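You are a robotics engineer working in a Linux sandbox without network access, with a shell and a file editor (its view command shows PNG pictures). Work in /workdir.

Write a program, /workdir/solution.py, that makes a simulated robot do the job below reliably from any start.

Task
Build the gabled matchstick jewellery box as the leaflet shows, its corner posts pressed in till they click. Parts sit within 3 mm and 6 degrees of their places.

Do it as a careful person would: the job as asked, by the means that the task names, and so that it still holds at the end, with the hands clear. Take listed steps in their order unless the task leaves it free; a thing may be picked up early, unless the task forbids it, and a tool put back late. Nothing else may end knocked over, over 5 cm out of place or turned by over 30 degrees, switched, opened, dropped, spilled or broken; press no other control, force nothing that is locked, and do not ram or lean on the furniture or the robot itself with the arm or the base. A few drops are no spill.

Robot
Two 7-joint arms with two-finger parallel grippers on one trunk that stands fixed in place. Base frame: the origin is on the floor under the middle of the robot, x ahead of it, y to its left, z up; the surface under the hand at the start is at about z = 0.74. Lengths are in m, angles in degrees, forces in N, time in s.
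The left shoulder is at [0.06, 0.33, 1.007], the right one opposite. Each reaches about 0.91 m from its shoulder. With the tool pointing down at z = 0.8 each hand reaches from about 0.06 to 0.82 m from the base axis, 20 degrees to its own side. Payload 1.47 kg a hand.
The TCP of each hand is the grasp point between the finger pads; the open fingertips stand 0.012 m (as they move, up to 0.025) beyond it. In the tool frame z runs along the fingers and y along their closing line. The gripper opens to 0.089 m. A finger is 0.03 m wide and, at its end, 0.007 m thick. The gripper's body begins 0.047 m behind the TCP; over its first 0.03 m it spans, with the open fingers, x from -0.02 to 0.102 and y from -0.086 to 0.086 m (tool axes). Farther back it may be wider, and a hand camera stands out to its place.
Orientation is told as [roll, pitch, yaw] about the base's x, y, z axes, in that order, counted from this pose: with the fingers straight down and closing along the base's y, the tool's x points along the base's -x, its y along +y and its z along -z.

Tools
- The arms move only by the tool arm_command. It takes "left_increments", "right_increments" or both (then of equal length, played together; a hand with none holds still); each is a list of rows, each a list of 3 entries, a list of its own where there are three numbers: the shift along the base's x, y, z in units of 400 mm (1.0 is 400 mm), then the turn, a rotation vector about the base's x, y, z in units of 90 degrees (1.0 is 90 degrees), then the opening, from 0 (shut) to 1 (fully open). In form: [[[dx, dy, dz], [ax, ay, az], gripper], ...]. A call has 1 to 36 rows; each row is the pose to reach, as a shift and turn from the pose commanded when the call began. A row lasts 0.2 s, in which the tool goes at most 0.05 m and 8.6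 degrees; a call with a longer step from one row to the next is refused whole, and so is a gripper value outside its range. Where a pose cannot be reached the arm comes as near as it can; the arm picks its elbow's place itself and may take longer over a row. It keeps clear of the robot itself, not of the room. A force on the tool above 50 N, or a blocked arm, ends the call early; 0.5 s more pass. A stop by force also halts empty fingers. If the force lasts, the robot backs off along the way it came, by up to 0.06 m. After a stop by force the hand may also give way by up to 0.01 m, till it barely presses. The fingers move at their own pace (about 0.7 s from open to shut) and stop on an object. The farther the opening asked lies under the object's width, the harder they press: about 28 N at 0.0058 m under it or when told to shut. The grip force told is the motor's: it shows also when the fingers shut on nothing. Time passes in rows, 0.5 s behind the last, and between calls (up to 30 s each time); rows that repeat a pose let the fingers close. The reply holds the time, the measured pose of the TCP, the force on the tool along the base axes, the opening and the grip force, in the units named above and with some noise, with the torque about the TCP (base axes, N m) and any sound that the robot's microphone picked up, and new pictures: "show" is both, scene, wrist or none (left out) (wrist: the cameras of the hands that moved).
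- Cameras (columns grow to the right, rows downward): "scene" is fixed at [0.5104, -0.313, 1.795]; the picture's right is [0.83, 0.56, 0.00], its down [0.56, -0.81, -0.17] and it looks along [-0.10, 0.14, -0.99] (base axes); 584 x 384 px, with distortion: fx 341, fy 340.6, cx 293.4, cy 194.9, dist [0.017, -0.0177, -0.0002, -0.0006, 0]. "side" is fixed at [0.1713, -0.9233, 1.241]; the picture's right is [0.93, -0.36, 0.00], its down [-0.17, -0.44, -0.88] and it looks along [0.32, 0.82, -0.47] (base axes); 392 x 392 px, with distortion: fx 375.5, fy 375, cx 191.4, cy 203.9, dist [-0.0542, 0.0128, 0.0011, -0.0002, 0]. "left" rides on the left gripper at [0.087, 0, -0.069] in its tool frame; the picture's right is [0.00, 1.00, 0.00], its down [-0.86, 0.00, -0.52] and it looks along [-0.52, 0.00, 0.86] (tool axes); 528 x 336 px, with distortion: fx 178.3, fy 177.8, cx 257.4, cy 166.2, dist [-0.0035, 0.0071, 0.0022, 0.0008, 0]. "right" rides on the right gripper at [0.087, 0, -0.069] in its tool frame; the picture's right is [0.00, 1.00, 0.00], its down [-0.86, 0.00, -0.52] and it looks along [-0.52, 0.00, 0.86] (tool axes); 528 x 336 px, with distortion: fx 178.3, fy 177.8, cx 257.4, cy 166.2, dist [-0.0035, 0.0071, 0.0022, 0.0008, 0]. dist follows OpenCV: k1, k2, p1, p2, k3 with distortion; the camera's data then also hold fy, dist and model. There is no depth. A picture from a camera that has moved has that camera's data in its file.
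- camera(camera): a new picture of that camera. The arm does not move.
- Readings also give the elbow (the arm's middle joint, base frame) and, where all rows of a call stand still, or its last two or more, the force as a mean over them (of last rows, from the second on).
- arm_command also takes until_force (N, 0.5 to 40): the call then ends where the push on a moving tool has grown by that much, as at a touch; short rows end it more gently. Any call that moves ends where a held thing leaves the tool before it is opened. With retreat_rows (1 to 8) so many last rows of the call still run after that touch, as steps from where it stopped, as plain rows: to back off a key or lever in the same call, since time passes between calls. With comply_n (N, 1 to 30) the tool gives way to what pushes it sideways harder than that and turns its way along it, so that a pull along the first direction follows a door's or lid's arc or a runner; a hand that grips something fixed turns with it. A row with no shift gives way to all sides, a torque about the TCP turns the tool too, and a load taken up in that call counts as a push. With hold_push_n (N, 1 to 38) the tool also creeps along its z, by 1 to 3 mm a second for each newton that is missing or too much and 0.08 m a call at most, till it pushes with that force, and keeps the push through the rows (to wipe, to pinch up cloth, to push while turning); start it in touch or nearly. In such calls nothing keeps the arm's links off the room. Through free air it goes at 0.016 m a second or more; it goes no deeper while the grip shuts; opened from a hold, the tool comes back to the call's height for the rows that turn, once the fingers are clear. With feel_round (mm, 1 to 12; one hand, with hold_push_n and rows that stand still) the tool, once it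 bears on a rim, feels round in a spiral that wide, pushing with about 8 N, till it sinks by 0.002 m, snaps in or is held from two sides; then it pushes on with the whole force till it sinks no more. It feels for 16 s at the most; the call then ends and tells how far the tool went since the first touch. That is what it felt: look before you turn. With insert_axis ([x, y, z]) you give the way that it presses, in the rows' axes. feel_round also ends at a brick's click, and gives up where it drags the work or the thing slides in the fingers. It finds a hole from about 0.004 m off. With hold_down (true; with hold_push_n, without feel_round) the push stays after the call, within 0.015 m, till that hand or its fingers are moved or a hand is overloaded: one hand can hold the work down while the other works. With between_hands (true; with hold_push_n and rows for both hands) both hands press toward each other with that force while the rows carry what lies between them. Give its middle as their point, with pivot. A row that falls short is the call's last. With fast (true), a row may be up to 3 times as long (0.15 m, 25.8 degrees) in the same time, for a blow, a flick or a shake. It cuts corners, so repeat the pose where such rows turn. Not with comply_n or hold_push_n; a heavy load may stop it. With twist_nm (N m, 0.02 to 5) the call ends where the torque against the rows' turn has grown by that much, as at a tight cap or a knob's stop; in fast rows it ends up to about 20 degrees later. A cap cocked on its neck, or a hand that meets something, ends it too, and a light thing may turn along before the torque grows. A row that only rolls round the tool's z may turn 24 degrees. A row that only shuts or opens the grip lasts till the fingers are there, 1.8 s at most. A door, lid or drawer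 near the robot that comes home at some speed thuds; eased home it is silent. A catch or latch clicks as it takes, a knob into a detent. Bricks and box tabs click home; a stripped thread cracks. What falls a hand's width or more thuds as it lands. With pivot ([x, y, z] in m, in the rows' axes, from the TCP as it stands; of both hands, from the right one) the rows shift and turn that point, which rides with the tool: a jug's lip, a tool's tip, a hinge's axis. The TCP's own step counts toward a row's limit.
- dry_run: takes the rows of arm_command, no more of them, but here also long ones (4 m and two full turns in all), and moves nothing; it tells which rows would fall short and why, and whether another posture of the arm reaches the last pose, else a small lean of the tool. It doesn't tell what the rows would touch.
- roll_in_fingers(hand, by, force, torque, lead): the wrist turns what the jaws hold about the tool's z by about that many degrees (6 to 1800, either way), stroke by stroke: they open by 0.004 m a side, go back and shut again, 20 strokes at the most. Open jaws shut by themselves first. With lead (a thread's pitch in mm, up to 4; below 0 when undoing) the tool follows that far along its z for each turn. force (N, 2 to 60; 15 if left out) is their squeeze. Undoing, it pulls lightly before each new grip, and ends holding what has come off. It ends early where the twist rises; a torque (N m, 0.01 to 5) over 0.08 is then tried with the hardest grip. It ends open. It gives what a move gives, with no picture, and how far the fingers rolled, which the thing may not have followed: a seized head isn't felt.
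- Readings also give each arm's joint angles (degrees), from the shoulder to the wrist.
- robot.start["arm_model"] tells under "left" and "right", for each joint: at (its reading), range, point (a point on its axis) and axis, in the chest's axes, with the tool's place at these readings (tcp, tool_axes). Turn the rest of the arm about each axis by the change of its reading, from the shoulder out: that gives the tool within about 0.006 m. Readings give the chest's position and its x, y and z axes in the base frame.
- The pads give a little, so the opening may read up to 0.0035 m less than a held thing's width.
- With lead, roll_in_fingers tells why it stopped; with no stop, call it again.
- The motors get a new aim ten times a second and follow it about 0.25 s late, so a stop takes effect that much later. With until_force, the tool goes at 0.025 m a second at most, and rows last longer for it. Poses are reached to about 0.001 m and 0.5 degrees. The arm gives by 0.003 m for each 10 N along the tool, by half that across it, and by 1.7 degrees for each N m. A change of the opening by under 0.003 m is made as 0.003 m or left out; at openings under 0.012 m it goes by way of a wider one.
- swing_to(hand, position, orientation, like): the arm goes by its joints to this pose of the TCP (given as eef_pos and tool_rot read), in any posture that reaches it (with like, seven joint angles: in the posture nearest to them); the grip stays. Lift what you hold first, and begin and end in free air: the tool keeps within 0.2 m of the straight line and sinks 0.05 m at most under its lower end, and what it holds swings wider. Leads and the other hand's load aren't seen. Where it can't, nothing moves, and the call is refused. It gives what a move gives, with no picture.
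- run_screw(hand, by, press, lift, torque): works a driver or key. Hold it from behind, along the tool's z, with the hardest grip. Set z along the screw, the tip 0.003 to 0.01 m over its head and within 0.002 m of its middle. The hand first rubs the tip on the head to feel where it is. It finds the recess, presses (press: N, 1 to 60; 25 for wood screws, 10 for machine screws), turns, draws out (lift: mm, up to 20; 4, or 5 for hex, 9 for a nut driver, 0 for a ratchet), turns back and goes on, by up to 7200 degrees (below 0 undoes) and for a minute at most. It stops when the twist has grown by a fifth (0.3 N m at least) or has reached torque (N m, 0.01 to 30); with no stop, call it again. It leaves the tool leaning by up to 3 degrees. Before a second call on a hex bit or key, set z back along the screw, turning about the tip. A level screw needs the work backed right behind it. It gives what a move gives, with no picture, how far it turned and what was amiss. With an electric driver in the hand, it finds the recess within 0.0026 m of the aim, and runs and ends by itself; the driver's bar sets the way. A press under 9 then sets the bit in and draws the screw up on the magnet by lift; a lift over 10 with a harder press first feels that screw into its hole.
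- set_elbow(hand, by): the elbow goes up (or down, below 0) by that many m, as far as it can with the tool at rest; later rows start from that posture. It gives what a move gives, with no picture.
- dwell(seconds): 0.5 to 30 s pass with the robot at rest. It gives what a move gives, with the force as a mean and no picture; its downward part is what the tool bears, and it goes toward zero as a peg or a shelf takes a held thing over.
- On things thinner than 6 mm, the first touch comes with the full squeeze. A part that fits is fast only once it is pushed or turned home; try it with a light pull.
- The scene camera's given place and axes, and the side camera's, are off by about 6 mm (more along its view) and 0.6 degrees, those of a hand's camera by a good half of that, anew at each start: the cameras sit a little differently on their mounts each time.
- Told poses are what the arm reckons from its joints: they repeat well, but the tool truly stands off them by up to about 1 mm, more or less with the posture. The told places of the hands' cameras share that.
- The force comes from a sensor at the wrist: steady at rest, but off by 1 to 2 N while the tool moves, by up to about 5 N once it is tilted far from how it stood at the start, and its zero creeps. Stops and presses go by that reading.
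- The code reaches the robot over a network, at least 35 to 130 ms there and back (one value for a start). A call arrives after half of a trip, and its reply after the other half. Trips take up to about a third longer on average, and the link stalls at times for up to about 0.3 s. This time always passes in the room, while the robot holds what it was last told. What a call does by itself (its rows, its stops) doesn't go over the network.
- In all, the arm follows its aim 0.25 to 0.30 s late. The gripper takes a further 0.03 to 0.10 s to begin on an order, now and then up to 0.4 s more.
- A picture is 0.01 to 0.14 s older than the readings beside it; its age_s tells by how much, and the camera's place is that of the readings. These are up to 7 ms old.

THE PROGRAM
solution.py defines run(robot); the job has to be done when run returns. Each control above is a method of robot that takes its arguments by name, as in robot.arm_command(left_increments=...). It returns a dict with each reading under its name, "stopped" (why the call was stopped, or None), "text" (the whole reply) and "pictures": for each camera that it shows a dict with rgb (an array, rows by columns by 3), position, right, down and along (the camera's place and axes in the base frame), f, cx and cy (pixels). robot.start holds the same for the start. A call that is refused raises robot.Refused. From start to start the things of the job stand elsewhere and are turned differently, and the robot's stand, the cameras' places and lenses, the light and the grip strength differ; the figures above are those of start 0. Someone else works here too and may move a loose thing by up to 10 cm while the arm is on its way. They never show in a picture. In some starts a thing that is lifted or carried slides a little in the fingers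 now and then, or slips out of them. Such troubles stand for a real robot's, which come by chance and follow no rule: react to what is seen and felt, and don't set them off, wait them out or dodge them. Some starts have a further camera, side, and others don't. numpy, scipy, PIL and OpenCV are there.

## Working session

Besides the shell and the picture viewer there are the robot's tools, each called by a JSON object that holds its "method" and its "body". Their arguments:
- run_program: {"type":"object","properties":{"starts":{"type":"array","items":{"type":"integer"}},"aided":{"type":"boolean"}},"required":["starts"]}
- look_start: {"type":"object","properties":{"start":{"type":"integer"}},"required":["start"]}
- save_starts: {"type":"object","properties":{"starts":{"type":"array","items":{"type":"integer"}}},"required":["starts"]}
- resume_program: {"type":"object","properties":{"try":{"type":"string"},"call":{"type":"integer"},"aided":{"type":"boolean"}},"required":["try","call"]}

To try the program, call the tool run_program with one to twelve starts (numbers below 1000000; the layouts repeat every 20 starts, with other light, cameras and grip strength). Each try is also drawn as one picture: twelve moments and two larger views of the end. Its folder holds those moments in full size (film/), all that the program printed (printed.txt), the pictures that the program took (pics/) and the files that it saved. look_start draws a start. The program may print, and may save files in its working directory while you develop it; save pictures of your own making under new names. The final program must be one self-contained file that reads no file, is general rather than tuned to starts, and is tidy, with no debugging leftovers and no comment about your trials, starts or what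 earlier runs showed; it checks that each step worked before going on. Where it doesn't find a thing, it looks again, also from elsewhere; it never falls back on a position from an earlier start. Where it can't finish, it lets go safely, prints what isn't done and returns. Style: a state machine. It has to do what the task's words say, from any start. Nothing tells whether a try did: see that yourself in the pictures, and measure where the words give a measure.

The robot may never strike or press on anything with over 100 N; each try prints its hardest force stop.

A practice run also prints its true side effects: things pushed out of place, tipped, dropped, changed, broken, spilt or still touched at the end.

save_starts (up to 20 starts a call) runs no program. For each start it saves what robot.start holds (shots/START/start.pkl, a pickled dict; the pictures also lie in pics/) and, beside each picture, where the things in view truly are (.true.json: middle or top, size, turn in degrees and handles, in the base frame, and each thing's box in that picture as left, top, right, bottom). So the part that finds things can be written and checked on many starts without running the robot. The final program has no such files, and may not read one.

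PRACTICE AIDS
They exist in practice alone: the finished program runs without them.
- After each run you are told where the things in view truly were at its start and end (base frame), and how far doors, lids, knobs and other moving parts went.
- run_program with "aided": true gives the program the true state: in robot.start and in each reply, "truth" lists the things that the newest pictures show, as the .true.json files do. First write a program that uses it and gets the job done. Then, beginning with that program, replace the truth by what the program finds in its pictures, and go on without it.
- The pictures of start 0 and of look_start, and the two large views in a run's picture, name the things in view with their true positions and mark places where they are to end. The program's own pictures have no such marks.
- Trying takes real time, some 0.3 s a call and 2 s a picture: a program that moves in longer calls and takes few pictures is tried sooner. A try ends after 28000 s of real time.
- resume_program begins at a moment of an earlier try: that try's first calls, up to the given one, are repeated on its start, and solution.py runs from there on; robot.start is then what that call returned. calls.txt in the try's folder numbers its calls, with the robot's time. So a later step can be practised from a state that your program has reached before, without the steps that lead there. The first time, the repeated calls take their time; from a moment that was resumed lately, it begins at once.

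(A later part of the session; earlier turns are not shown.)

```bash
cd /workdir && cat src/30_vision.py src/35_finding.py
```

```text
# --------------------------------------------------------------------------
# Pictures: drawing the models, matching their edges, fitting poses.
# --------------------------------------------------------------------------

CONTRAST = np.array([[1.0, -1.0, 0.0], [0.3, 0.3, -0.6], [0.15, 0.15, 0.15]], np.float32)
PROFILE = np.arange(-11, 12) * 0.5
WINDOW = slice(4, 18)


class View:
    """A picture with its camera. Pixel places are those of an ideal pinhole, from the axis."""

    def __init__(self, picture, mount=np.eye(4)):
        axes = np.column_stack([picture[k] for k in ("right", "down", "along")])
        self.told = pose(np.array(picture["position"]) * 1000, Rotation.from_matrix(axes).as_matrix())
        self.pose = self.told @ mount
        self.rgb = np.asarray(picture["rgb"], np.float32)
        self.f = float(picture["f"])
        self.scale = np.array([self.f, picture.get("fy", self.f)])
        self.centre = np.array([picture["cx"], picture["cy"]], float)
        self.dist = np.array(picture.get("dist", np.zeros(5)), float)
        self.hands = []

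    @property
    def eye(self):
        return self.pose[:3, 3]

    def project(self, points):
        local = (points - self.eye) @ self.pose[:3, :3]
        depth = local[..., 2]
        return self.f * local[..., :2] / np.maximum(depth, 1.0)[..., None], depth

    def rays(self, places):
        return np.concatenate([places / self.f, np.ones_like(places[..., :1])], -1) @ self.pose[:3, :3].T

    def pixels(self, places):
        x, y = places[..., 0] / self.f, places[..., 1] / self.f
        k1, k2, p1, p2, k3 = self.dist
        r2 = np.minimum(x * x + y * y, 4.0)
        radial = 1 + r2 * (k1 + r2 * (k2 + r2 * k3))
        bent = np.stack([x * radial + 2 * p1 * x * y + p2 * (r2 + 2 * x * x),
                         y * radial + p1 * (r2 + 2 * y * y) + 2 * p2 * x * y], -1)
        return bent * self.scale + self.centre

    def inside(self, places, margin=0.0):
        pixels = self.pixels(places)
        return np.all((pixels > margin) & (pixels < np.array(self.rgb.shape[1::-1]) - 1 - margin), -1)

    def colours(self, places):
        """Colours at a two-dimensional array of places."""
        return cv2.remap(self.rgb, self.pixels(places).astype(np.float32), None, cv2.INTER_CUBIC,
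                         borderMode=cv2.BORDER_REPLICATE)


def draw(view, places, bodies):
    """What the models put at these places: colour, depth, index of the body and paint."""
    flat = places.reshape(-1, 2)
    rays = view.rays(flat)
    depth = np.full(len(flat), np.inf)
    owner = np.full(len(flat), -1)
    paint = np.full(len(flat), NOTHING)
    upward = np.zeros(len(flat))
    order = np.argsort(flat[:, 0])
    columns = flat[order, 0]
    for index, body in enumerate(bodies):
        rotation = body.pose[:3, :3]
        eye = (view.eye - body.pose[:3, 3]) @ rotation
        shape = body.shape
        spots, depths = view.project(carry(body.pose, shape.corners))
        lows, highs = np.minimum.reduceat(spots, shape.starts), np.maximum.reduceat(spots, shape.starts)
        cut = np.minimum.reduceat(depths, shape.starts) < 1
        lows[cut], highs[cut] = -np.inf, np.inf
        begins, ends = np.searchsorted(columns, lows[:, 0]), np.searchsorted(columns, highs[:, 0])
        for k in np.flatnonzero((ends > begins) & (np.maximum.reduceat(depths, shape.starts) > 1)):
            chosen = order[begins[k]:ends[k]]
            rows = flat[chosen, 1]
            chosen = chosen[(rows >= lows[k, 1]) & (rows <= highs[k, 1])]
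            if not len(chosen):
                continue
            solid = shape.solids[k]
            normals = solid.normals @ rotation.T
            slope = normals @ rays[chosen].T
            meet = (solid.offsets - solid.normals @ eye)[:, None] / np.where(slope == 0, 1e-12, slope)
            entries = np.where(slope < 0, meet, -np.inf)
            entry = entries.max(0)
            hit = (entry < np.where(slope < 0, np.inf, meet).min(0)) & (entry > 0) & (entry < depth[chosen])
            chosen = chosen[hit]
            depth[chosen], owner[chosen], paint[chosen] = entry[hit], index, solid.paint
            upward[chosen] = normals[entries[:, hit].argmax(0), 2]
    light = np.clip(upward, 0, 1)[:, None]
    points = view.eye + rays * np.minimum(depth, 2000)[:, None]
    shadow = sum(np.exp(-np.sum((points - carry(hand.pose, -10 * EZ)) ** 2, 1) / 42 ** 2) for hand in view.hands)
    sky = 1 - 0.85 * np.clip(shadow, 0, 1)[..., None]
    colour = (light * sky * LIT[paint] + (1 - light) * (0.6 + 0.4 * sky) * SHADED[paint]).astype(np.float32)
    size = places.shape[:-1]
    return colour.reshape(size + (3,)), depth.reshape(size), owner.reshape(size), paint.reshape(size)


def edge_samples(view, body, spacing):
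    """Points along the edges of a body that face the camera, about evenly spread in the picture."""
    shape = body.shape
    eye = carry(inverse(body.pose), view.eye)
    facing = shape.edge_normals @ eye > shape.edge_offsets
    usable = np.where(shape.edge_smooth, facing[:, 0] != facing[:, 1], facing.any(1))
    ends = carry(body.pose, shape.edge_ends)
    middles = carry(body.pose, shape.edge_ends.mean(1))
    lengths = np.linalg.norm(ends[:, 1] - ends[:, 0], axis=1)
    pitch = spacing * np.maximum(np.linalg.norm(middles - view.eye, axis=1), 60) / view.f
    counts = np.maximum(np.round(lengths / pitch), 1).astype(int) * usable
    edge = np.repeat(np.arange(len(counts)), counts)
    share = (np.arange(len(edge)) - np.repeat(np.cumsum(counts) - counts, counts) + 0.5) / counts[edge]
    along = ends[edge, 1] - ends[edge, 0]
    points = ends[edge, 0] + share[:, None] * along
    places, depth = view.project(points)
    tangent = view.project(points + unit(along) * 0.1)[0] - places
    keep = (depth > 15) & view.inside(places, 6) & (np.linalg.norm(tangent, axis=1) * depth / view.f > 0.025)
    return edge[keep], share[keep], points[keep], places[keep], depth[keep], unit(tangent[keep])


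def match_edges(view, body, bodies, reach, spacing):
    """Finds the body's edges in the picture, up to `reach` pixels from where they are expected."""
    edge, share, points, places, depth, tangent = edge_samples(view, body, spacing)
    keep = draw(view, places, bodies)[1] > depth - 0.7
    edge, share, points, places, tangent = [a[keep] for a in (edge, share, points, places, tangent)]
    if not len(edge):
        return None
    normal = tangent[:, ::-1] * (1, -1)
    colour, _, owner, paint = draw(view, places[:, None] + (PROFILE[:, None] + 0.25) * normal[:, None], bodies)
    line = body.shape.edge_line[edge]
    colour[line, 10:12] += GRID_LINE
    lit = view.colours(places[:, None] + PROFILE[WINDOW, None] * normal[:, None]).mean((1, 2))
    colour *= np.clip(1.3 * lit / colour[:, WINDOW].mean((1, 2)), 0.2, 1)[:, None, None]
    expected = cv2.GaussianBlur(colour, (9, 1), 2.0, borderType=cv2.BORDER_REPLICATE) @ CONTRAST.T
    expected = np.diff(expected, axis=1)[:, WINDOW] * np.hanning(16)[1:-1, None] ** 0.5
    strength = np.linalg.norm(expected, axis=(1, 2))
    own_step = np.linalg.norm((colour[:, 11] - colour[:, 10]) @ CONTRAST.T, axis=1)
    keep = np.where(line, (paint == GREEN).all(1), own_step > 12) & (paint[:, WINDOW] != HAND).all(1)
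    keep &= (owner[:, 10:12] == bodies.index(body)).any(1)
    edge, share, points, places, tangent, normal, expected, strength, line = [
        a[keep] for a in (edge, share, points, places, tangent, normal, expected, strength, line)]
    if not len(edge):
        return None
    half = int(reach * 2)
    across = (np.arange(-7 - half, 8 + half)[:, None] * 0.5 + 0.25) * normal[:, None]
    seen = np.mean([view.colours(places[:, None] + across + t * tangent[:, None]) for t in (-1.3, 0, 1.3)], 0)
    slopes = np.lib.stride_tricks.sliding_window_view(np.diff(seen @ CONTRAST.T, axis=1), 14, axis=1)
    response = np.einsum("nsck,nkc->ns", slopes, expected) / strength[:, None]
    energy = np.sqrt(np.einsum("nsck,k->ns", slopes ** 2, np.hanning(16)[1:-1]))
    likeness = response / np.hypot(energy, np.where(line, 0.5, 0.15 * strength + 1.0)[:, None])
    peak = (response[:, 1:-1] >= response[:, :-2]) & (response[:, 1:-1] > response[:, 2:])
    nearness = 1 - 0.15 * (np.arange(1 - half, half) / half) ** 2
    merit = np.where(peak, likeness[:, 1:-1] * nearness, -1)
    rows, best = np.arange(len(edge)), merit.argmax(1) + 1
    before, top, after = [response[rows, best + k] for k in (-1, 0, 1)]
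    shift = (best - half + 0.5 * (before - after) / np.minimum(before - 2 * top + after, -1e-6)) * 0.5
    weight = np.clip((merit.max(1) - 0.5) / 0.35, 0, 1)
    shift[weight == 0] = 0
    return dict(view=view, body=body, edge=edge, share=share, points=carry(inverse(body.pose), points),
                normal=normal, target=np.sum(places * normal, 1) + shift, weight=weight)


def misfit(match):
    """Distances in pixels between the model's edges and those found, and their slopes by a world shift."""
    view = match["view"]
    points = carry(match["body"].pose, match["points"])
    places, depth = view.project(points)
    along = np.sum(places * match["normal"], 1)
    slope = np.c_[view.f * match["normal"], -along] / depth[:, None] @ view.pose[:3, :3].T
    return along - match["target"], slope, points


class Unknown:
    """A rigid move of some bodies or views, in the axes of a frame, with its expected spread."""

    def __init__(self, movers, spread, frame=None):
        self.movers = movers
        self.frames = [m.pose.copy() if frame is None else frame.copy() for m in movers]
        self.spread = np.array(spread, float)
        self.step = np.zeros(6)
        self.error = self.spread.copy()

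    def slopes(self, match, slope, points):
        result = np.zeros((len(points), 6))
        for mover, frame in zip(self.movers, self.frames):
            if mover is match["body"] or mover is match["view"]:
                moment = np.cross(points - carry(frame, self.step[:3]), slope) * np.pi / 180
                result += np.c_[slope @ frame[:3, :3], moment @ frame[:3, :3]] * (1 if mover is match["body"] else -1)
        return result

    def advance(self, change):
        before = twist(self.step)
        self.step = np.r_[self.step[:3] + change[:3], turn_of(turn(change[3:]) @ before[:3, :3])]
        for mover, frame in zip(self.movers, self.frames):
            mover.pose = trued(frame @ twist(self.step) @ inverse(before) @ inverse(frame) @ mover.pose)


def adjust(matches, unknowns, scale):
    """Moves the unknowns till the matched edges fit; `scale` is the misfit in pixels that counts as stray."""
    for tolerance in scale * np.array([2.0, 1.4, 1.0, 1.0]):
        spread = np.concatenate([u.spread for u in unknowns])
        normal = np.diag(spread ** -2.0)
        pull = np.concatenate([u.step for u in unknowns]) / spread ** 2
        for match in matches:
            residual, slope, points = misfit(match)
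            jacobian = np.hstack([u.slopes(match, slope, points) for u in unknowns])
            crowd = np.bincount(match["edge"])[match["edge"]]
            weight = match["weight"] / (1 + (residual / tolerance) ** 2) ** 2 / (0.4 ** 2 + crowd * 0.12 ** 2)
            normal += jacobian.T @ (jacobian * weight[:, None])
            pull += jacobian.T @ (residual * weight)
        covariance = np.linalg.inv(normal)
        for unknown, change, error in zip(unknowns, np.split(-covariance @ pull, len(unknowns)),
                                          np.split(np.sqrt(np.diag(covariance)), len(unknowns))):
            unknown.advance(change)
            unknown.error = error


def fit(views, targets, bodies, unknowns, reaches, settled=()):
    """Fits the unknowns to the edges of the targets and to matches made before; returns the last matches."""
    matches = []
    for reach in reaches:
        matches = [match_edges(view, body, bodies + view.hands, reach, body.shape.spacing)
                   for view in views for body in targets]
        matches = [m for m in matches if m is not None]
        adjust(matches + list(settled), unknowns, 0.3 * reach)
    return matches


def support(matches, body):
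    """The share and the number of the body's edge samples that lie on edges in the pictures."""
    good = [(m["weight"] > 0.3) & (np.abs(misfit(m)[0]) < 0.9) for m in matches if m["body"] is body]
    good = np.concatenate(good) if good else np.zeros(0, bool)
    return good.sum() / max(len(good), 1), int(good.sum())




def evidence(matches, body):
    """The number of the body's edge samples that were found, less a part of those that were not."""
    share, count = support(matches, body)
    return count - 0.45 * count * (1 / share - 1) if count else -np.inf
# --------------------------------------------------------------------------
# Finding parts: several pictures vote on what fills each small cube of space.
# --------------------------------------------------------------------------

WOODEN, REDDISH, BLUISH, BARE = range(4)
TINT = np.full(len(LIT), WOODEN)
TINT[[RED, VELVET]], TINT[BLUE], TINT[[NOTHING, TABLE, GREEN]] = REDDISH, BLUISH, BARE
FLAT, FREE = np.array([3, 3, 0.1, 0.05, 0.05, 6]), np.array([3, 3, 3, 6, 6, 6])


def tints(rgb):
    """How much each pixel looks like wood, red, blue, or the bare mat or table."""
    def ramp(value, low, high):
        return np.clip((value - low) / (high - low), 0, 1)

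    r, g, b = np.moveaxis(rgb, -1, 0)
    warm = ramp((r - b) / (r + b + 10), 0.1, 0.18) * ramp(r - g, -6, 4)
    red = warm * ramp((r - 2 * g + b) / (r + 20), 0.08, 0.35)
    blue = ramp((b - np.maximum(r, g)) / (b + 15), 0.1, 0.3)
    return np.stack([warm - red, red, blue, (1 - np.maximum(warm, blue)) * ramp(g, 12, 24)], -1)


class Stance:
    """A way for a kind of part to lie, with points that tell it: on its marks, its wood, inside it and around it."""

    def __init__(self, kind, rest, racked):
        def some(points, count):
            return points[random.permutation(len(points))[:count]] @ rest

        self.kind, self.rest, self.racked = kind, rest, racked
        self.period = max(360 / np.sum(kind.likes[:, :3, :3] @ rest[2] @ rest[2] > 0.99), 180 * self.racked)
        solids = kind.solids + (kind.rack.solids if self.racked else [])
        corners = np.vstack([s.corners for s in solids]) @ rest.T
        low, high = corners.min(0), corners.max(0)
        self.foot, self.radius = low[2], np.linalg.norm(high[:2] - low[:2]) / 2
        xs, ys = [np.arange(low[k], high[k], 0.7) for k in (0, 1)]
        tops = np.array([s.tops(pose(rotation=rest), xs, ys) for s in solids])
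        surface = np.dstack([*np.meshgrid(xs, ys, indexing="ij"), tops.max(0) - 0.7])
        tint = np.where(np.isfinite(surface[..., 2]), TINT[[s.paint for s in solids]][tops.argmax(0)], BARE)
        mark = BLUISH if (tint == BLUISH).any() else REDDISH
        random = np.random.default_rng(0)
        cloud = random.uniform(np.r_[low[:2] - 9, low[2] + 2], np.r_[high[:2] + 9, high[2] + 2], (8000, 3))
        outside = np.min([(cloud @ rest @ s.normals.T - s.offsets).max(1) for s in solids], 0)
        hull = ConvexHull(kind.corners).equations
        around = (outside > 4) & (outside < 9) & ((cloud @ rest @ hull[:, :3].T + hull[:, 3]).max(1) > 3)
        self.probes = [(mark, some(surface[tint == mark], 50)), (WOODEN, some(surface[tint == WOODEN], 40)),
                       (BARE, some(cloud[outside < 0], 60)), (BARE, some(cloud[around], 70))]

    def score(self, mean):
        """How well the part is borne out, from 0 to 1, given the mean of a tint over some of its points."""
        mark, wood, inside, around = [mean(tint, points) if len(points) else 0.6 for tint, points in self.probes]
        return (0.3 + 0.7 * np.sqrt(mark)) * (0.4 + 0.6 * wood) * (1 - inside) ** 2 * (0.2 + 0.8 * around)


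@functools.cache
def stances(kind, effort):
    """The ways to look for a part: as it is laid out, also on its other sides, or leaning on something."""
    usual = [Stance(kind, kind.rests[0], kind.rack is not None)]
    if effort == 0:
        return usual + [Stance(kind, rest, False) for rest in kind.rests[1:] if kind is FINIAL]
    if effort == 1:
        return usual + [Stance(kind, rest, False) for rest in kind.rests[kind.rack is None:]]
    seen, leaning = [rest[2] for rest in kind.rests], []
    for rest, tilt in itertools.product(kind.rests, np.vstack([np.outer((30, -30, 60, -60), axis) for axis in (EX, EY)])):
        rotation = turn(tilt) @ rest
        if (kind.likes[:, :3, :3] @ rotation[2] @ np.transpose(seen)).max() < 0.95:
            seen.append(rotation[2])
            leaning.append(Stance(kind, rotation, False))
    return leaning


class Volume:
    """A block of cubes; each has its mean tints over the views, and how bare it looks in the barest."""

    CELL = 2.0

    def __init__(self, views, low, high):
        self.low = np.array(low, float)
        self.size = np.ceil((high - self.low) / self.CELL).astype(int)
        sums = np.zeros((self.size[2], self.size[1], self.size[0], 4), np.float32)
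        bare = np.zeros(sums.shape[:-1], np.float32)
        for view in views:
            places = np.stack(np.meshgrid(*[np.arange(n) for n in view.rgb.shape[1::-1]]), -1) - view.centre
            hands = cv2.dilate((draw(view, places[::4, ::4], view.hands)[2] >= 0).astype(np.uint8), np.ones((3, 3)))
            clear = view.inside(places) & (np.kron(hands, np.ones((4, 4)))[:len(places), :places.shape[1]] == 0)
            tint = tints(view.colours(places))
            weight = clear * np.maximum(-unit(view.rays(places))[..., 2] - 0.4, 0)
            votes = (np.dstack([tint[..., :BARE], np.ones_like(weight)]) * weight[..., None]).astype(np.float32)
            barest = cv2.erode((tint[..., BARE] * (weight > 0)).astype(np.float32), np.ones((3, 3)))
            lens = np.array([[view.f, 0, view.centre[0]], [0, view.f, view.centre[1]], [0, 0, 1]]) @ view.pose[:3, :3].T
            for k in range(self.size[2]):
                layer = lens @ np.column_stack([EX * self.CELL, EY * self.CELL,
                                                self.low + EZ * k * self.CELL - view.eye])
                warp = dict(M=layer, dsize=tuple(self.size[:2]), flags=cv2.INTER_LINEAR | cv2.WARP_INVERSE_MAP)
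                sums[k] += cv2.warpPerspective(votes, **warp)
                np.maximum(bare[k], cv2.warpPerspective(barest, **warp), out=bare[k])
        bare[sums[..., BARE] == 0] = 1
        sums /= np.maximum(sums[..., BARE:], 0.4)
        sums[..., BARE] = bare
        self.cubes = np.ascontiguousarray(np.moveaxis(sums, -1, 0))

    def at(self, tint, points):
        index = np.clip(((points - self.low) / self.CELL + 0.5).astype(np.int32), 0, self.size - 1)
        return self.cubes[tint][index[..., 2], index[..., 1], index[..., 0]]

    def claim(self, body):
        """Takes a known body out of the vote."""
        first = np.clip((body.corners.min(0) - 6 - self.low) // self.CELL, 0, self.size).astype(int)
        last = np.clip((body.corners.max(0) + 8 - self.low) // self.CELL, 0, self.size).astype(int)
        index = np.mgrid[first[0]:last[0], first[1]:last[1], first[2]:last[2]].reshape(3, -1).T
        x, y, z = index[body.shape.holds(carry(inverse(body.pose), self.low + index * self.CELL), 2.5)].T
        self.cubes[:BARE, z, y, x] = 0
        self.cubes[BARE, z, y, x] = np.maximum(self.cubes[BARE, z, y, x], 0.7)

    def guesses(self, stance, levels, count):
        """The best poses of a part that lies flat on one of these levels, by trying every place and turn."""
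        @functools.cache
        def layer(tint, k):
            sheet = self.cubes[tint, np.clip(k, 0, self.size[2] - 1)]
            sheet = sheet if tint == BARE else cv2.dilate(sheet, np.ones((3, 3)))
            return np.pad(sheet[::2, ::2], rim, constant_values=tint == BARE)

        def mean(tint, points):
            offsets = np.round(((points - middle) @ rotation.T + EZ * (height - self.low[2])) / self.CELL / (2, 2, 1))
            total = np.zeros((rows, columns), np.float32)
            for x, y, z in offsets.astype(int) + (rim, rim, 0):
                total += layer(tint, z)[y:y + rows, x:x + columns]
            return total / len(points)

        middle = stance.kind.middle
        rim = int(stance.radius / self.CELL / 2) + 8
        columns, rows = (self.size[:2] + 1) // 2
        peaks = []
        for level, yaw in itertools.product(levels, np.arange(0, stance.period, min(250 / stance.radius, 20))):
            rotation, height = turn(EZ * yaw) @ stance.rest, level - stance.foot + stance.rest[2] @ middle
            scores = stance.score(mean)
            for y, x in np.argwhere((scores == cv2.dilate(scores, np.ones((5, 5)))) & (scores > 0.08)):
                centre = np.r_[self.low[:2] + np.array([x, y]) * 2 * self.CELL, height]
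                peaks.append((scores[y, x], Part(stance.kind, pose(centre - rotation @ middle, rotation))))
        chosen = []
        for _, part in sorted(peaks, key=lambda peak: -peak[0])[:600]:
            if len(chosen) < count and not any(same(part, other, 12, 25) for other in chosen):
                chosen.append(part)
        return chosen

    def improve(self, stance, frame, freedom):
        """Climbs from a guess by random steps; returns the score and the pose."""
        random = np.random.default_rng(0)
        middle = stance.kind.middle
        scale = (freedom > 1) * np.repeat([1, 60 / stance.radius], 3)
        for size in np.repeat([3.0, 2.0, 1.2, 0.7], 3):
            steps = random.normal(size=(100, 6)) * size * scale * (random.random((100, 6)) < 0.6)
            steps[0] = 0
            poses = np.tile(np.eye(4), (len(steps), 1, 1))
            poses[:, :3, :3] = Rotation.from_rotvec(steps[:, 3:], degrees=True).as_matrix() @ frame[:3, :3]
            poses[:, :3, 3] = carry(frame, middle) + steps[:, :3] - poses[:, :3, :3] @ middle
            sunk = np.maximum(TABLE_HEIGHT - carry_all(poses, stance.kind.corners)[..., 2].min(1), 0)
            scores = stance.score(lambda tint, points: self.at(tint, carry_all(poses, points)).mean(1)) - 0.03 * sunk
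            frame = poses[scores.argmax()]
        return scores.max(), frame


def astray(part, frame):
    """Distance and angle between a part and a pose, whichever of its like sides it shows."""
    cosine = (np.einsum("kab,ab->k", (part.pose @ part.kind.likes)[:, :3, :3], frame[:3, :3]).max() - 1) / 2
    return np.linalg.norm(part.middle - carry(frame, part.kind.middle)), np.degrees(np.arccos(min(cosine, 1)))


def same(part, other, distance, angle):
    return all(np.array(astray(part, other.pose)) < (distance, angle))


def overlap(part, other):
    """Whether a good share of the part would lie inside the other body."""
    return other.shape.holds(carry(inverse(other.pose) @ part.pose, part.shape.core)).mean() > 0.15


def confirm(views, bodies, scene, spread, reaches):
    """Fits some bodies, as one, to their edges in the views; returns the share of the first one's edges found."""
    middle = bodies[0].middle
    nearest = sorted(views, key=lambda view: np.linalg.norm(view.eye - middle))[:5]
    others = [body for body in scene if body not in bodies]
    matches = fit(nearest, bodies, others + bodies, [Unknown(bodies, spread, pose(middle))], reaches)
    share, count = support(matches, bodies[0])
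    return share * min(count / 20, 1)


def gain(views, part, scene):
    """Where the part would change the colours in the views, how much better it explains them; from -1 to 1."""
    points = carry(part.pose, part.shape.core)
    scene = [body for body in scene if body is not part]
    total, weight = 0.0, 10.0
    for view in views:
        places, depth = view.project(points)
        places = places[(depth > 0) & view.inside(places)]
        if len(places):
            _, _, owner, paint = draw(view, places, [part] + scene + view.hands)
            seen, rows = tints(view.colours(places[None])[0]), np.flatnonzero(owner == 0)
            with_it, without = TINT[paint[rows]], TINT[draw(view, places, scene)[3][rows]]
            total += np.sum(seen[rows, with_it] - seen[rows, without])
            weight += np.sum(np.where(with_it == without, 0.1, 1))
    return total / weight


def bearing(part, relief):
    """From 0 to 1, how well the part lies on the things beneath it: neither in them nor in the air."""
    sunk = np.mean(relief.headroom(carry(part.pose, part.shape.core), 0) < -2.5)
    borne = relief.headroom(carry(part.pose, part.shape.skin), 2).min() < 4
    return max(1 - 2.5 * sunk, 0) * (1 if borne else 0.6)


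def proposals(kind, count, volume, levels, effort, hints):
    """Poses in which a part may lie, each with whether it stands in its rack and how it is free to move."""
    for hint in [hint for hint in hints if hint.kind is kind]:
        yield hint.pose, False, FREE / 2
        yield volume.improve(Stance(kind, hint.pose[:3, :3], False), hint.pose, FREE)[1], False, FREE
    for stance in stances(kind, effort):
        guesses = volume.guesses(stance, [BOARD_HEIGHT] if stance.racked else levels, 2 * count + 3)
        freedoms = [FLAT] if stance.racked else [FREE] if effort > 1 else [FLAT, FREE]
        for guess, freedom in itertools.product(guesses, freedoms):
            score, frame = volume.improve(stance, guess.pose, freedom)
            if score > 0.1:
                yield frame, stance.racked, freedom


def find(kind, count, proposed, views, scene, relief):
    """Up to `count` parts of a kind that are not yet in the scene, each followed by its rack if it has one."""
    tried = []
    for frame, racked, freedom in proposed:
        bodies = [Part(kind, frame)] + [Body(kind.rack, frame) for _ in range(racked)]
        if not any(same(bodies[0], other[0], 2, 5) for _, other in tried):
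            share = confirm(views, bodies, scene, freedom, (4, 3, 2, 1.5))
            better = gain(views, bodies[0], scene)
            merit = (share - 0.06 * (freedom is not FLAT)) * (0.3 + better) * (racked or bearing(bodies[0], relief))
            if share > 0.5 and better > 0.15 and merit > 0.22:
                tried.append((merit, bodies))
            TRACE(kind, merit, share, better, bodies[0])
    found = []
    for _, bodies in sorted(tried, key=lambda entry: -entry[0]):
        if len(found) < count and not any(overlap(bodies[0], other) for other in scene + sum(found, [])):
            found.append(bodies)
    return found
```

```bash
cd /workdir && cat src/40_arm.py src/45_space.py
```

```text
# --------------------------------------------------------------------------
# The arms.
# --------------------------------------------------------------------------

DOWNWARD = np.diag([-1.0, 1.0, -1.0])
FULL_OPENING = 89.0
ARM_RADII = np.r_[[90] * 6, 80, 75, 75, 65, 55, [50] * 4]
FIRM, SLID = np.array([0.6, 0.8, 0.7, 0.3, 0.4, 0.4]), np.array([1.5, 0.8, 1.5, 0.3, 1.5, 0.4])


class Hitch(Exception):
    """A step did not go as planned."""


class Lost(Hitch):
    """The board is not where it was thought to be."""


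def pointing(yaw, lean=0.0):
    """Tool axes: straight down, leant about the closing line, then turned about the vertical."""
    return turn(EZ * yaw) @ turn(EY * lean) @ DOWNWARD


class Gripper(Shape):
    """The gripper at one opening, in the tool's frame."""

    def __init__(self, width):
        half = width / 2
        self.tip = tip = np.sqrt(55 ** 2 - (half - 9) ** 2) - 30
        link = np.array([(4, -40), (13, -22), (48, -66), (48, -80), (4, -62)]) + (half, tip)
        fingers = mirrored([box(16, (half, half + 7), (tip - 8, tip), HAND),
                            box(16, (half, half + 13), (tip - 40, tip - 8), HAND)], 1)
        palm = [[(x, y, z), (-x, y, z), (-x, -y, z), (x, -y, z)] for x, y, z in ((20, 50, -47), (38, 55, -85))]
        bulk = mirrored([prism(link, 0, (-12, 12), HAND)], 1)
        bulk += [Solid(*palm, HAND), box(38, 55, (-150, -85), HAND), box((-58, -35), 15, (-122, -80), HAND)]
        camera = prism([(37, -130), (37, -114), (80, -62), (108, -76), (100, -100)], 1, (-14, 14), HAND)
        super().__init__(fingers + bulk + [camera])
        self.from_camera = Shape(fingers + bulk)
        self.tips = np.array([(x, side * y, tip - rise) for x in (-16, -8, 0, 8, 16) for side in (1, -1)
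                              for y, rise in ((half, 0), (half + 7, 0), (half + 13, 8))])
        self.fingers = np.vstack([s.skin(5) for s in fingers])
        self.bulk = np.vstack([s.skin(12) for s in bulk + [camera]])


@functools.cache
def gripper_at(width):
    return Gripper(width)


def gripper(width):
    return gripper_at(round(float(np.clip(width, 0, FULL_OPENING))))


class Chain:
    """Kinematics of one arm, for many postures at once."""

    def __init__(self, start, name):
        model = start["arm_model"][name]
        chest = pose(np.array(start["chest position"]) * 1000, np.array(start["chest axes"]).T)
        self.at = np.array(model["at"])
        self.limits = np.array(model["range"])
        self.points = carry(chest, np.array(model["point"]) * 1000)
        self.axes = unit(np.array(model["axis"]) @ chest[:3, :3].T)
        self.tool = chest @ pose(np.array(model["tcp"]) * 1000,
                                 Rotation.from_matrix(np.array(model["tool_axes"]).T).as_matrix())
        self.shoulder = self.points[0]

    def forward(self, joints):
        """Tool poses, and points and axes of the joints."""
        joints = np.atleast_2d(joints)
        turns = Rotation.from_rotvec(((joints - self.at)[..., None] * self.axes).reshape(-1, 3), degrees=True)
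        links = np.tile(np.eye(4), (len(joints), 7, 1, 1))
        links[..., :3, :3] = turns.as_matrix().reshape(-1, 7, 3, 3)
        links[..., :3, 3] = self.points - np.einsum("njab,jb->nja", links[..., :3, :3], self.points)
        for j in range(1, 7):
            links[:, j] = links[:, j - 1] @ links[:, j]
        points = np.einsum("njab,jb->nja", links[..., :3, :3], self.points) + links[..., :3, 3]
        return links[:, 6] @ self.tool, points, np.einsum("njab,jb->nja", links[..., :3, :3], self.axes)

    def solve(self, tools, seeds=None, rounds=30):
        """Joints near the seeds (else with the elbow up) for these tool poses, and whether they reach them."""
        tools = np.reshape(tools, (-1, 4, 4))
        if seeds is None:
            toward = tools[:, :3, 3] - 250 * tools[:, :3, 2] - self.shoulder
            joints = np.tile([0.0, 25.0, 0.0, 100.0, 0.0, 55.0, 0.0], (len(tools), 1))
            joints[:, 0] = np.degrees(np.arctan2(toward[:, 1], toward[:, 0])) * self.axes[0, 2]
            now, _, axes = self.forward(joints)
            side = np.cross(now[:, :3, 1], tools[:, :3, 1])
            joints[:, 6] = np.degrees(np.arctan2(np.sum(side * axes[:, 6], 1),
                                                 np.sum(now[:, :3, 1] * tools[:, :3, 1], 1)))
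            freedom = np.array([1, 1, 0.05, 1, 1, 1, 1])
        else:
            joints = np.array(np.broadcast_to(seeds, (len(tools), 7)), float)
            freedom = np.ones(7)
        for _ in range(rounds):
            now, points, axes = self.forward(joints)
            missing = Rotation.from_matrix(tools[:, :3, :3] @ now[:, :3, :3].transpose(0, 2, 1)).as_rotvec()
            error = np.c_[tools[:, :3, 3] - now[:, :3, 3], 300 * missing]
            size = np.linalg.norm(error, axis=1)
            if size.max() < 0.05:
                break
            slopes = np.concatenate([np.cross(axes, now[:, None, :3, 3] - points), 300 * axes], 2) * freedom[:, None]
            damped = slopes.transpose(0, 2, 1) @ slopes + 60 * np.eye(6)
            change = (slopes @ np.linalg.solve(damped, error[..., None]))[..., 0] * freedom
            joints += np.degrees(change * np.minimum(1, 0.35 / (np.abs(change).max(1, keepdims=True) + 1e-9)))
        if seeds is None:
            joints[:, 6] = (joints[:, 6] + 180) % 360 - 180
        return joints, size < 0.5

    def room(self, joints):
        """Degrees left before the nearest joint limit or the stretched elbow."""
        joints = np.atleast_2d(joints)
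        to_limits = np.minimum(joints - self.limits[:, 0], self.limits[:, 1] - joints).min(1)
        return np.minimum(to_limits, joints[:, 3] - 23)

    def balls(self, joints, width=None):
        """Centres and radii of balls that enclose the arm and, if its opening is given, the gripper."""
        tools, points, _ = self.forward(joints)
        solids = [] if width is None else gripper(width).solids
        links = [np.linspace(points[:, a], points[:, b], 4, axis=1) for a, b in ((1, 3), (3, 5), (5, 6))]
        riding = np.array([EZ * -190, EZ * -235, EZ * -275] + [solid.middle for solid in solids])
        return np.concatenate(links + [carry_all(tools, riding)], 1), np.r_[ARM_RADII, [s.radius for s in solids]]


class Hand:
    """One arm with its gripper and camera.

    tool:    the pose that the robot reports; aim is the one it was last told
    mount:   how the camera truly sits, from its told place
    shift:   takes reported poses to where the camera last saw them to be
    in_hand: the pose of the load in the tool's frame; it is expected near `gripped`, closely so if `firm`
    """

    def __init__(self, robot, name):
        self.robot, self.name = robot, name
        self.chain = Chain(robot.start, name)
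        self.mount, self.shift = np.eye(4), np.eye(4)
        self.clicks = 0
        self.read(robot.start)
        self.aim = self.tool.copy()
        self.opening = self.width
        self.camera = inverse(self.tool) @ View(robot.start["pictures"][name]).told
        self.side = np.sign(self.chain.shoulder[1])
        self.load = self.in_hand = self.gripped = self.firm = self.load_width = None
        self.tare()

    def read(self, reply):
        def reading(key):
            return np.array(reply[f"{self.name}_{key}"], float)

        axes = Rotation.from_euler("xyz", reading("tool_rot"), degrees=True).as_matrix() @ DOWNWARD
        self.tool = pose(reading("eef_pos") * 1000, axes)
        self.joints = reading("joint angles")
        self.wrench = np.r_[reading("contact_force"), reading("moment")]
        self.width = float(reading("width")) * 1000
        self.clicks += "snap" in reply["text"] or "click" in reply["text"]
        self.reply = reply

    def tare(self):
        self.zero = self.wrench

    @property
    def force(self):
        return (self.wrench - self.zero)[:3]

    @property
    def touching(self):
        return self.force[2] > 1.2 or np.linalg.norm((self.wrench - self.zero)[3:]) > 0.12

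    @property
    def seen(self):
        return self.shift @ self.tool

    def tool_for(self, frame):
        """The pose to tell the robot for the load to be at this one."""
        return inverse(self.shift) @ frame @ inverse(self.in_hand)

    def outline(self):
        """Points on the gripper and on what it holds, in the tool's frame."""
        points = [gripper(self.width).fingers[::4], gripper(self.width).bulk]
        if self.load:
            points.append(carry(self.in_hand, self.load.shape.skin))
        return np.vstack(points)

    def glide(self, *goals, opening=None, stride=40.0, rest=0, **options):
        """Moves the tool straight through the goals; False if one of the options stopped it."""
        if opening is not None:
            self.opening = float(np.clip(opening, 0, FULL_OPENING))
        path, here = [], self.aim
        for goal in goals or [self.aim]:
            shift, spin = goal[:3, 3] - here[:3, 3], turn_of(goal[:3, :3] @ here[:3, :3].T)
            count = max(int(np.ceil(max(np.linalg.norm(shift) / stride, np.linalg.norm(spin) / 8.0))), 1)
            path += [pose(here[:3, 3] + shift * s, turn(spin * s) @ here[:3, :3])
                     for s in np.arange(1, count + 1) / count]
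            here = goal
        path += path[-1:] * rest
        while path:
            spins = np.array([turn_of(p[:3, :3] @ self.aim[:3, :3].T) for p in path[:36]])
            wide = np.flatnonzero(np.linalg.norm(spins, axis=1) > 160)
            count = wide[0] if len(wide) else len(spins)
            rows = [[((p[:3, 3] - self.aim[:3, 3]) / 400).tolist(), (spin / 90).tolist(), self.opening / FULL_OPENING]
                    for p, spin in zip(path[:count], spins)]
            self.read(self.robot.arm_command(**{self.name + "_increments": rows}, **options))
            self.aim, path = path[count - 1], path[count:]
            if self.reply["stopped"] or "out of reach" in self.reply["text"]:
                self.aim = self.tool.copy()
                self.check_load()
                if not (options and self.reply["stopped"]):
                    raise Hitch(f"the {self.name} hand did not get where it was sent")
                return False
        self.check_load()
        return True

    @property
    def holding(self):
        return self.load is not None and abs(self.width - self.load_width) < 2.5

    def check_load(self):
        if self.load and (not self.holding or "left the tool" in self.reply["text"]):
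            raise Hitch(f"the {self.load.kind.name} has left the fingers")

    def hold(self, part, plan, firm):
        """Shuts the fingers on the part; they centre it and square it between them."""
        self.glide(opening=0, rest=2)
        if abs(self.width - plan.width) > 2.5:
            self.set_opening(plan.pick_opening)
            raise Hitch(f"the fingers did not close on the {part.kind.name}")
        slide = step_of(inverse(self.seen) @ part.pose @ plan.grip) * (1, 0, 1, 0, 1, 0)
        self.gripped = self.in_hand = twist(slide) @ inverse(plan.grip)
        self.load, self.load_width, self.firm = part, self.width, firm

    def let_go(self, opening):
        self.load.pose = self.seen @ self.in_hand
        self.load = None
        self.glide(opening=max(opening, 14), rest=1)

    def swing(self, goal, joints):
        """Goes to the goal by the joints."""
        angles = Rotation.from_matrix(goal[:3, :3] @ DOWNWARD).as_euler("xyz", degrees=True)
        self.read(self.robot.swing_to(hand=self.name, position=(goal[:3, 3] / 1000).tolist(),
                                      orientation=angles.tolist(), like=joints.tolist()))
        self.aim = self.tool.copy() if self.reply["stopped"] else goal
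        self.check_load()
        if self.reply["stopped"]:
            raise Hitch(f"the {self.name} hand was stopped on its way")

    def settle(self):
        self.read(self.robot.dwell(seconds=0.5))

    def set_opening(self, opening):
        if abs(opening - self.opening) > 1:
            self.glide(opening=opening, rest=1)

    def poise(self, goal):
        """Brings the tool exactly to the goal; only a move of some length, from above, lands that well."""
        corners = carry(self.in_hand, self.load.shape.corners)
        heights = carry(goal, corners)[:, 2]
        lowest = corners[heights < heights.min() + 3]
        for _ in range(4):
            self.glide(raised(goal, 3), goal, rest=1)
            miss = np.abs(carry(self.tool, lowest) - carry(goal, lowest))[:, :2].max()
            if miss < 0.35:
                return
            self.aim = self.aim @ twist(step_of(inverse(self.aim) @ self.tool) * (0.5 if miss < 0.8 else 1))

    def lower(self, depth, stride, **options):
        """Goes straight down, or up, in rows of this length."""
        return self.glide(raised(self.aim, -depth), stride=stride, **options)

    def bear_down(self, force, rows, **options):
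        """Pushes down with a steady force."""
        self.glide(rest=rows - 1, hold_push_n=force, insert_axis=[0, 0, -1], **options)
        self.aim = self.tool.copy()

    def ease(self):
        """Rises till the tool hardly pushes."""
        for _ in range(5):
            if self.force[2] < 2.5:
                return
            self.lower(-self.force[2] / 2.2, 4, rest=1)

    def withdraw(self, height):
        """Rises into free air."""
        self.lower(-height, 8, rest=1)
        self.aim = self.tool.copy()


# --------------------------------------------------------------------------
# Free space.
# --------------------------------------------------------------------------

class Relief:
    """Heights of the things on the table, on a grid of 1 mm."""

    ORIGIN, SIZE = np.array([100, -750]), np.array([1000, 1500])

    def __init__(self, bodies, ground=None):
        self.heights = ground.heights.copy() if ground else np.full(self.SIZE, TABLE_HEIGHT, np.float32)
        self.widened = {}
        for body in bodies:
            for solid in body.shape.solids:
                corners = carry(body.pose, solid.corners)[:, :2] - self.ORIGIN
                first, last = np.clip([corners.min(0), corners.max(0) + 2], 0, self.SIZE).astype(int)
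                patch = self.heights[first[0]:last[0], first[1]:last[1]]
                xs, ys = [self.ORIGIN[k] + np.arange(first[k], last[k]) for k in (0, 1)]
                patch[:] = np.maximum(patch, solid.tops(body.pose, xs, ys))

    def heaped(self, rise, least=TABLE_HEIGHT):
        """This relief raised, and filled up to a level."""
        result = Relief([], self)
        np.maximum(self.heights + rise, least, out=result.heights)
        return result

    def levels(self, centre, reach):
        """The heights round a spot that offer the most room to lie on."""
        first, last = np.clip([centre[:2] - reach - self.ORIGIN, centre[:2] + reach - self.ORIGIN], 0, self.SIZE).astype(int)
        heights = self.heights[first[0]:last[0], first[1]:last[1]].ravel()
        levels = [TABLE_HEIGHT, BOARD_HEIGHT]
        for _ in range(4):
            heights = heights[np.abs(heights[:, None] - levels).min(1) > 3.5]
            if len(heights) > 800:
                levels.append(float(np.bincount(np.round(heights).astype(int)).argmax()))
        return levels

    def cells(self, points):
        index = np.clip((points[..., :2] - self.ORIGIN + 0.5).astype(np.int32), 0, self.SIZE - 1)
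        return index[..., 0], index[..., 1]

    @staticmethod
    def room(free):
        """For each cell, how far it is to one that is not free."""
        return cv2.distanceTransform(free.astype(np.uint8), cv2.DIST_L2, 5)

    def headroom(self, points, margin):
        """How far each point is above everything that lies within the margin beside it."""
        if margin not in self.widened:
            form = cv2.MORPH_ELLIPSE if margin < 10 else cv2.MORPH_RECT
            self.widened[margin] = cv2.dilate(self.heights, cv2.getStructuringElement(form, (2 * margin + 1,) * 2))
        return points[..., 2] - self.widened[margin][self.cells(points)]

    def under(self, frames, points, margin):
        """The least headroom of a set of points, at each of many poses."""
        chunks = np.array_split(frames, 1 + len(frames) * len(points) // 300000)
        return np.concatenate([self.headroom(carry_all(chunk, points), margin).min(1) for chunk in chunks])

    def under_arm(self, chain, joints):
        centres, radii = chain.balls(joints)
        return (self.headroom(centres, 45) - radii).min(1)


def apart(one, other):
    """The least gap between an arm's balls, in each of its postures, and the other arm's in all of theirs."""
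    centres = other[0].reshape(-1, 3)
    distances = np.linalg.norm(one[0][:, :, None] - centres, axis=-1)
    return (distances - one[1][:, None] - np.tile(other[1], len(other[0]))).min((1, 2))


def route(hand, other, relief, goal, joints):
    """Poses and postures, over the things and clear of the other arm, between which the arm can swing."""
    chain, outline = hand.chain, hand.outline()
    relief = relief.heaped(0, BOARD_HEIGHT + 30)
    obstacle = other.chain.balls(other.joints, other.width)
    ends, seeds = np.array([hand.tool, goal]), np.array([hand.joints, joints])
    needed = np.maximum(14 - relief.under(ends, outline, 12), 0)
    lifts = sorted(itertools.product((0, 25, 50, 80, 120, 170), repeat=3), key=lambda h: h[0] + h[1] + 1.5 * h[2])
    lifts = np.array(lifts) + np.r_[needed, 0]
    tops = [np.array([raised(end, h) for h in lifts[:, k]]) for k, end in enumerate(ends)]
    (first, leaves), (last, arrives) = [chain.solve(top, seed) for top, seed in zip(tops, seeds)]
    halfway = np.array([raised(tool, h) for tool, h in zip(chain.forward((first + last) / 2)[0], lifts[:, 2])])
    middle, passes = chain.solve(halfway, (first + last) / 2)
    for k in np.flatnonzero(leaves & arrives & passes):
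        stops = [first[k], middle[k], last[k]]
        path = np.vstack([np.linspace(a, b, int(np.abs(b - a).max() / 1.5) + 2) for a, b in zip(stops, stops[1:])])
        whole = np.vstack([np.linspace(seeds[0], first[k], 4)[1:], path[::3], np.linspace(last[k], seeds[1], 4)])
        if (chain.room(np.array(stops)).min() > 0 and relief.under(chain.forward(path)[0], outline, 12).min() > 10
                and relief.under_arm(chain, path).min() > 0
                and apart(chain.balls(whole, hand.width), obstacle).min() > 0):
            direct = lifts[k, 2] == 0 and np.abs(last[k] - first[k]).max() < 70
            return [(tops[0][k], first[k])] + [(halfway[k], middle[k])] * (not direct) + [(tops[1][k], last[k])]
    return None
```

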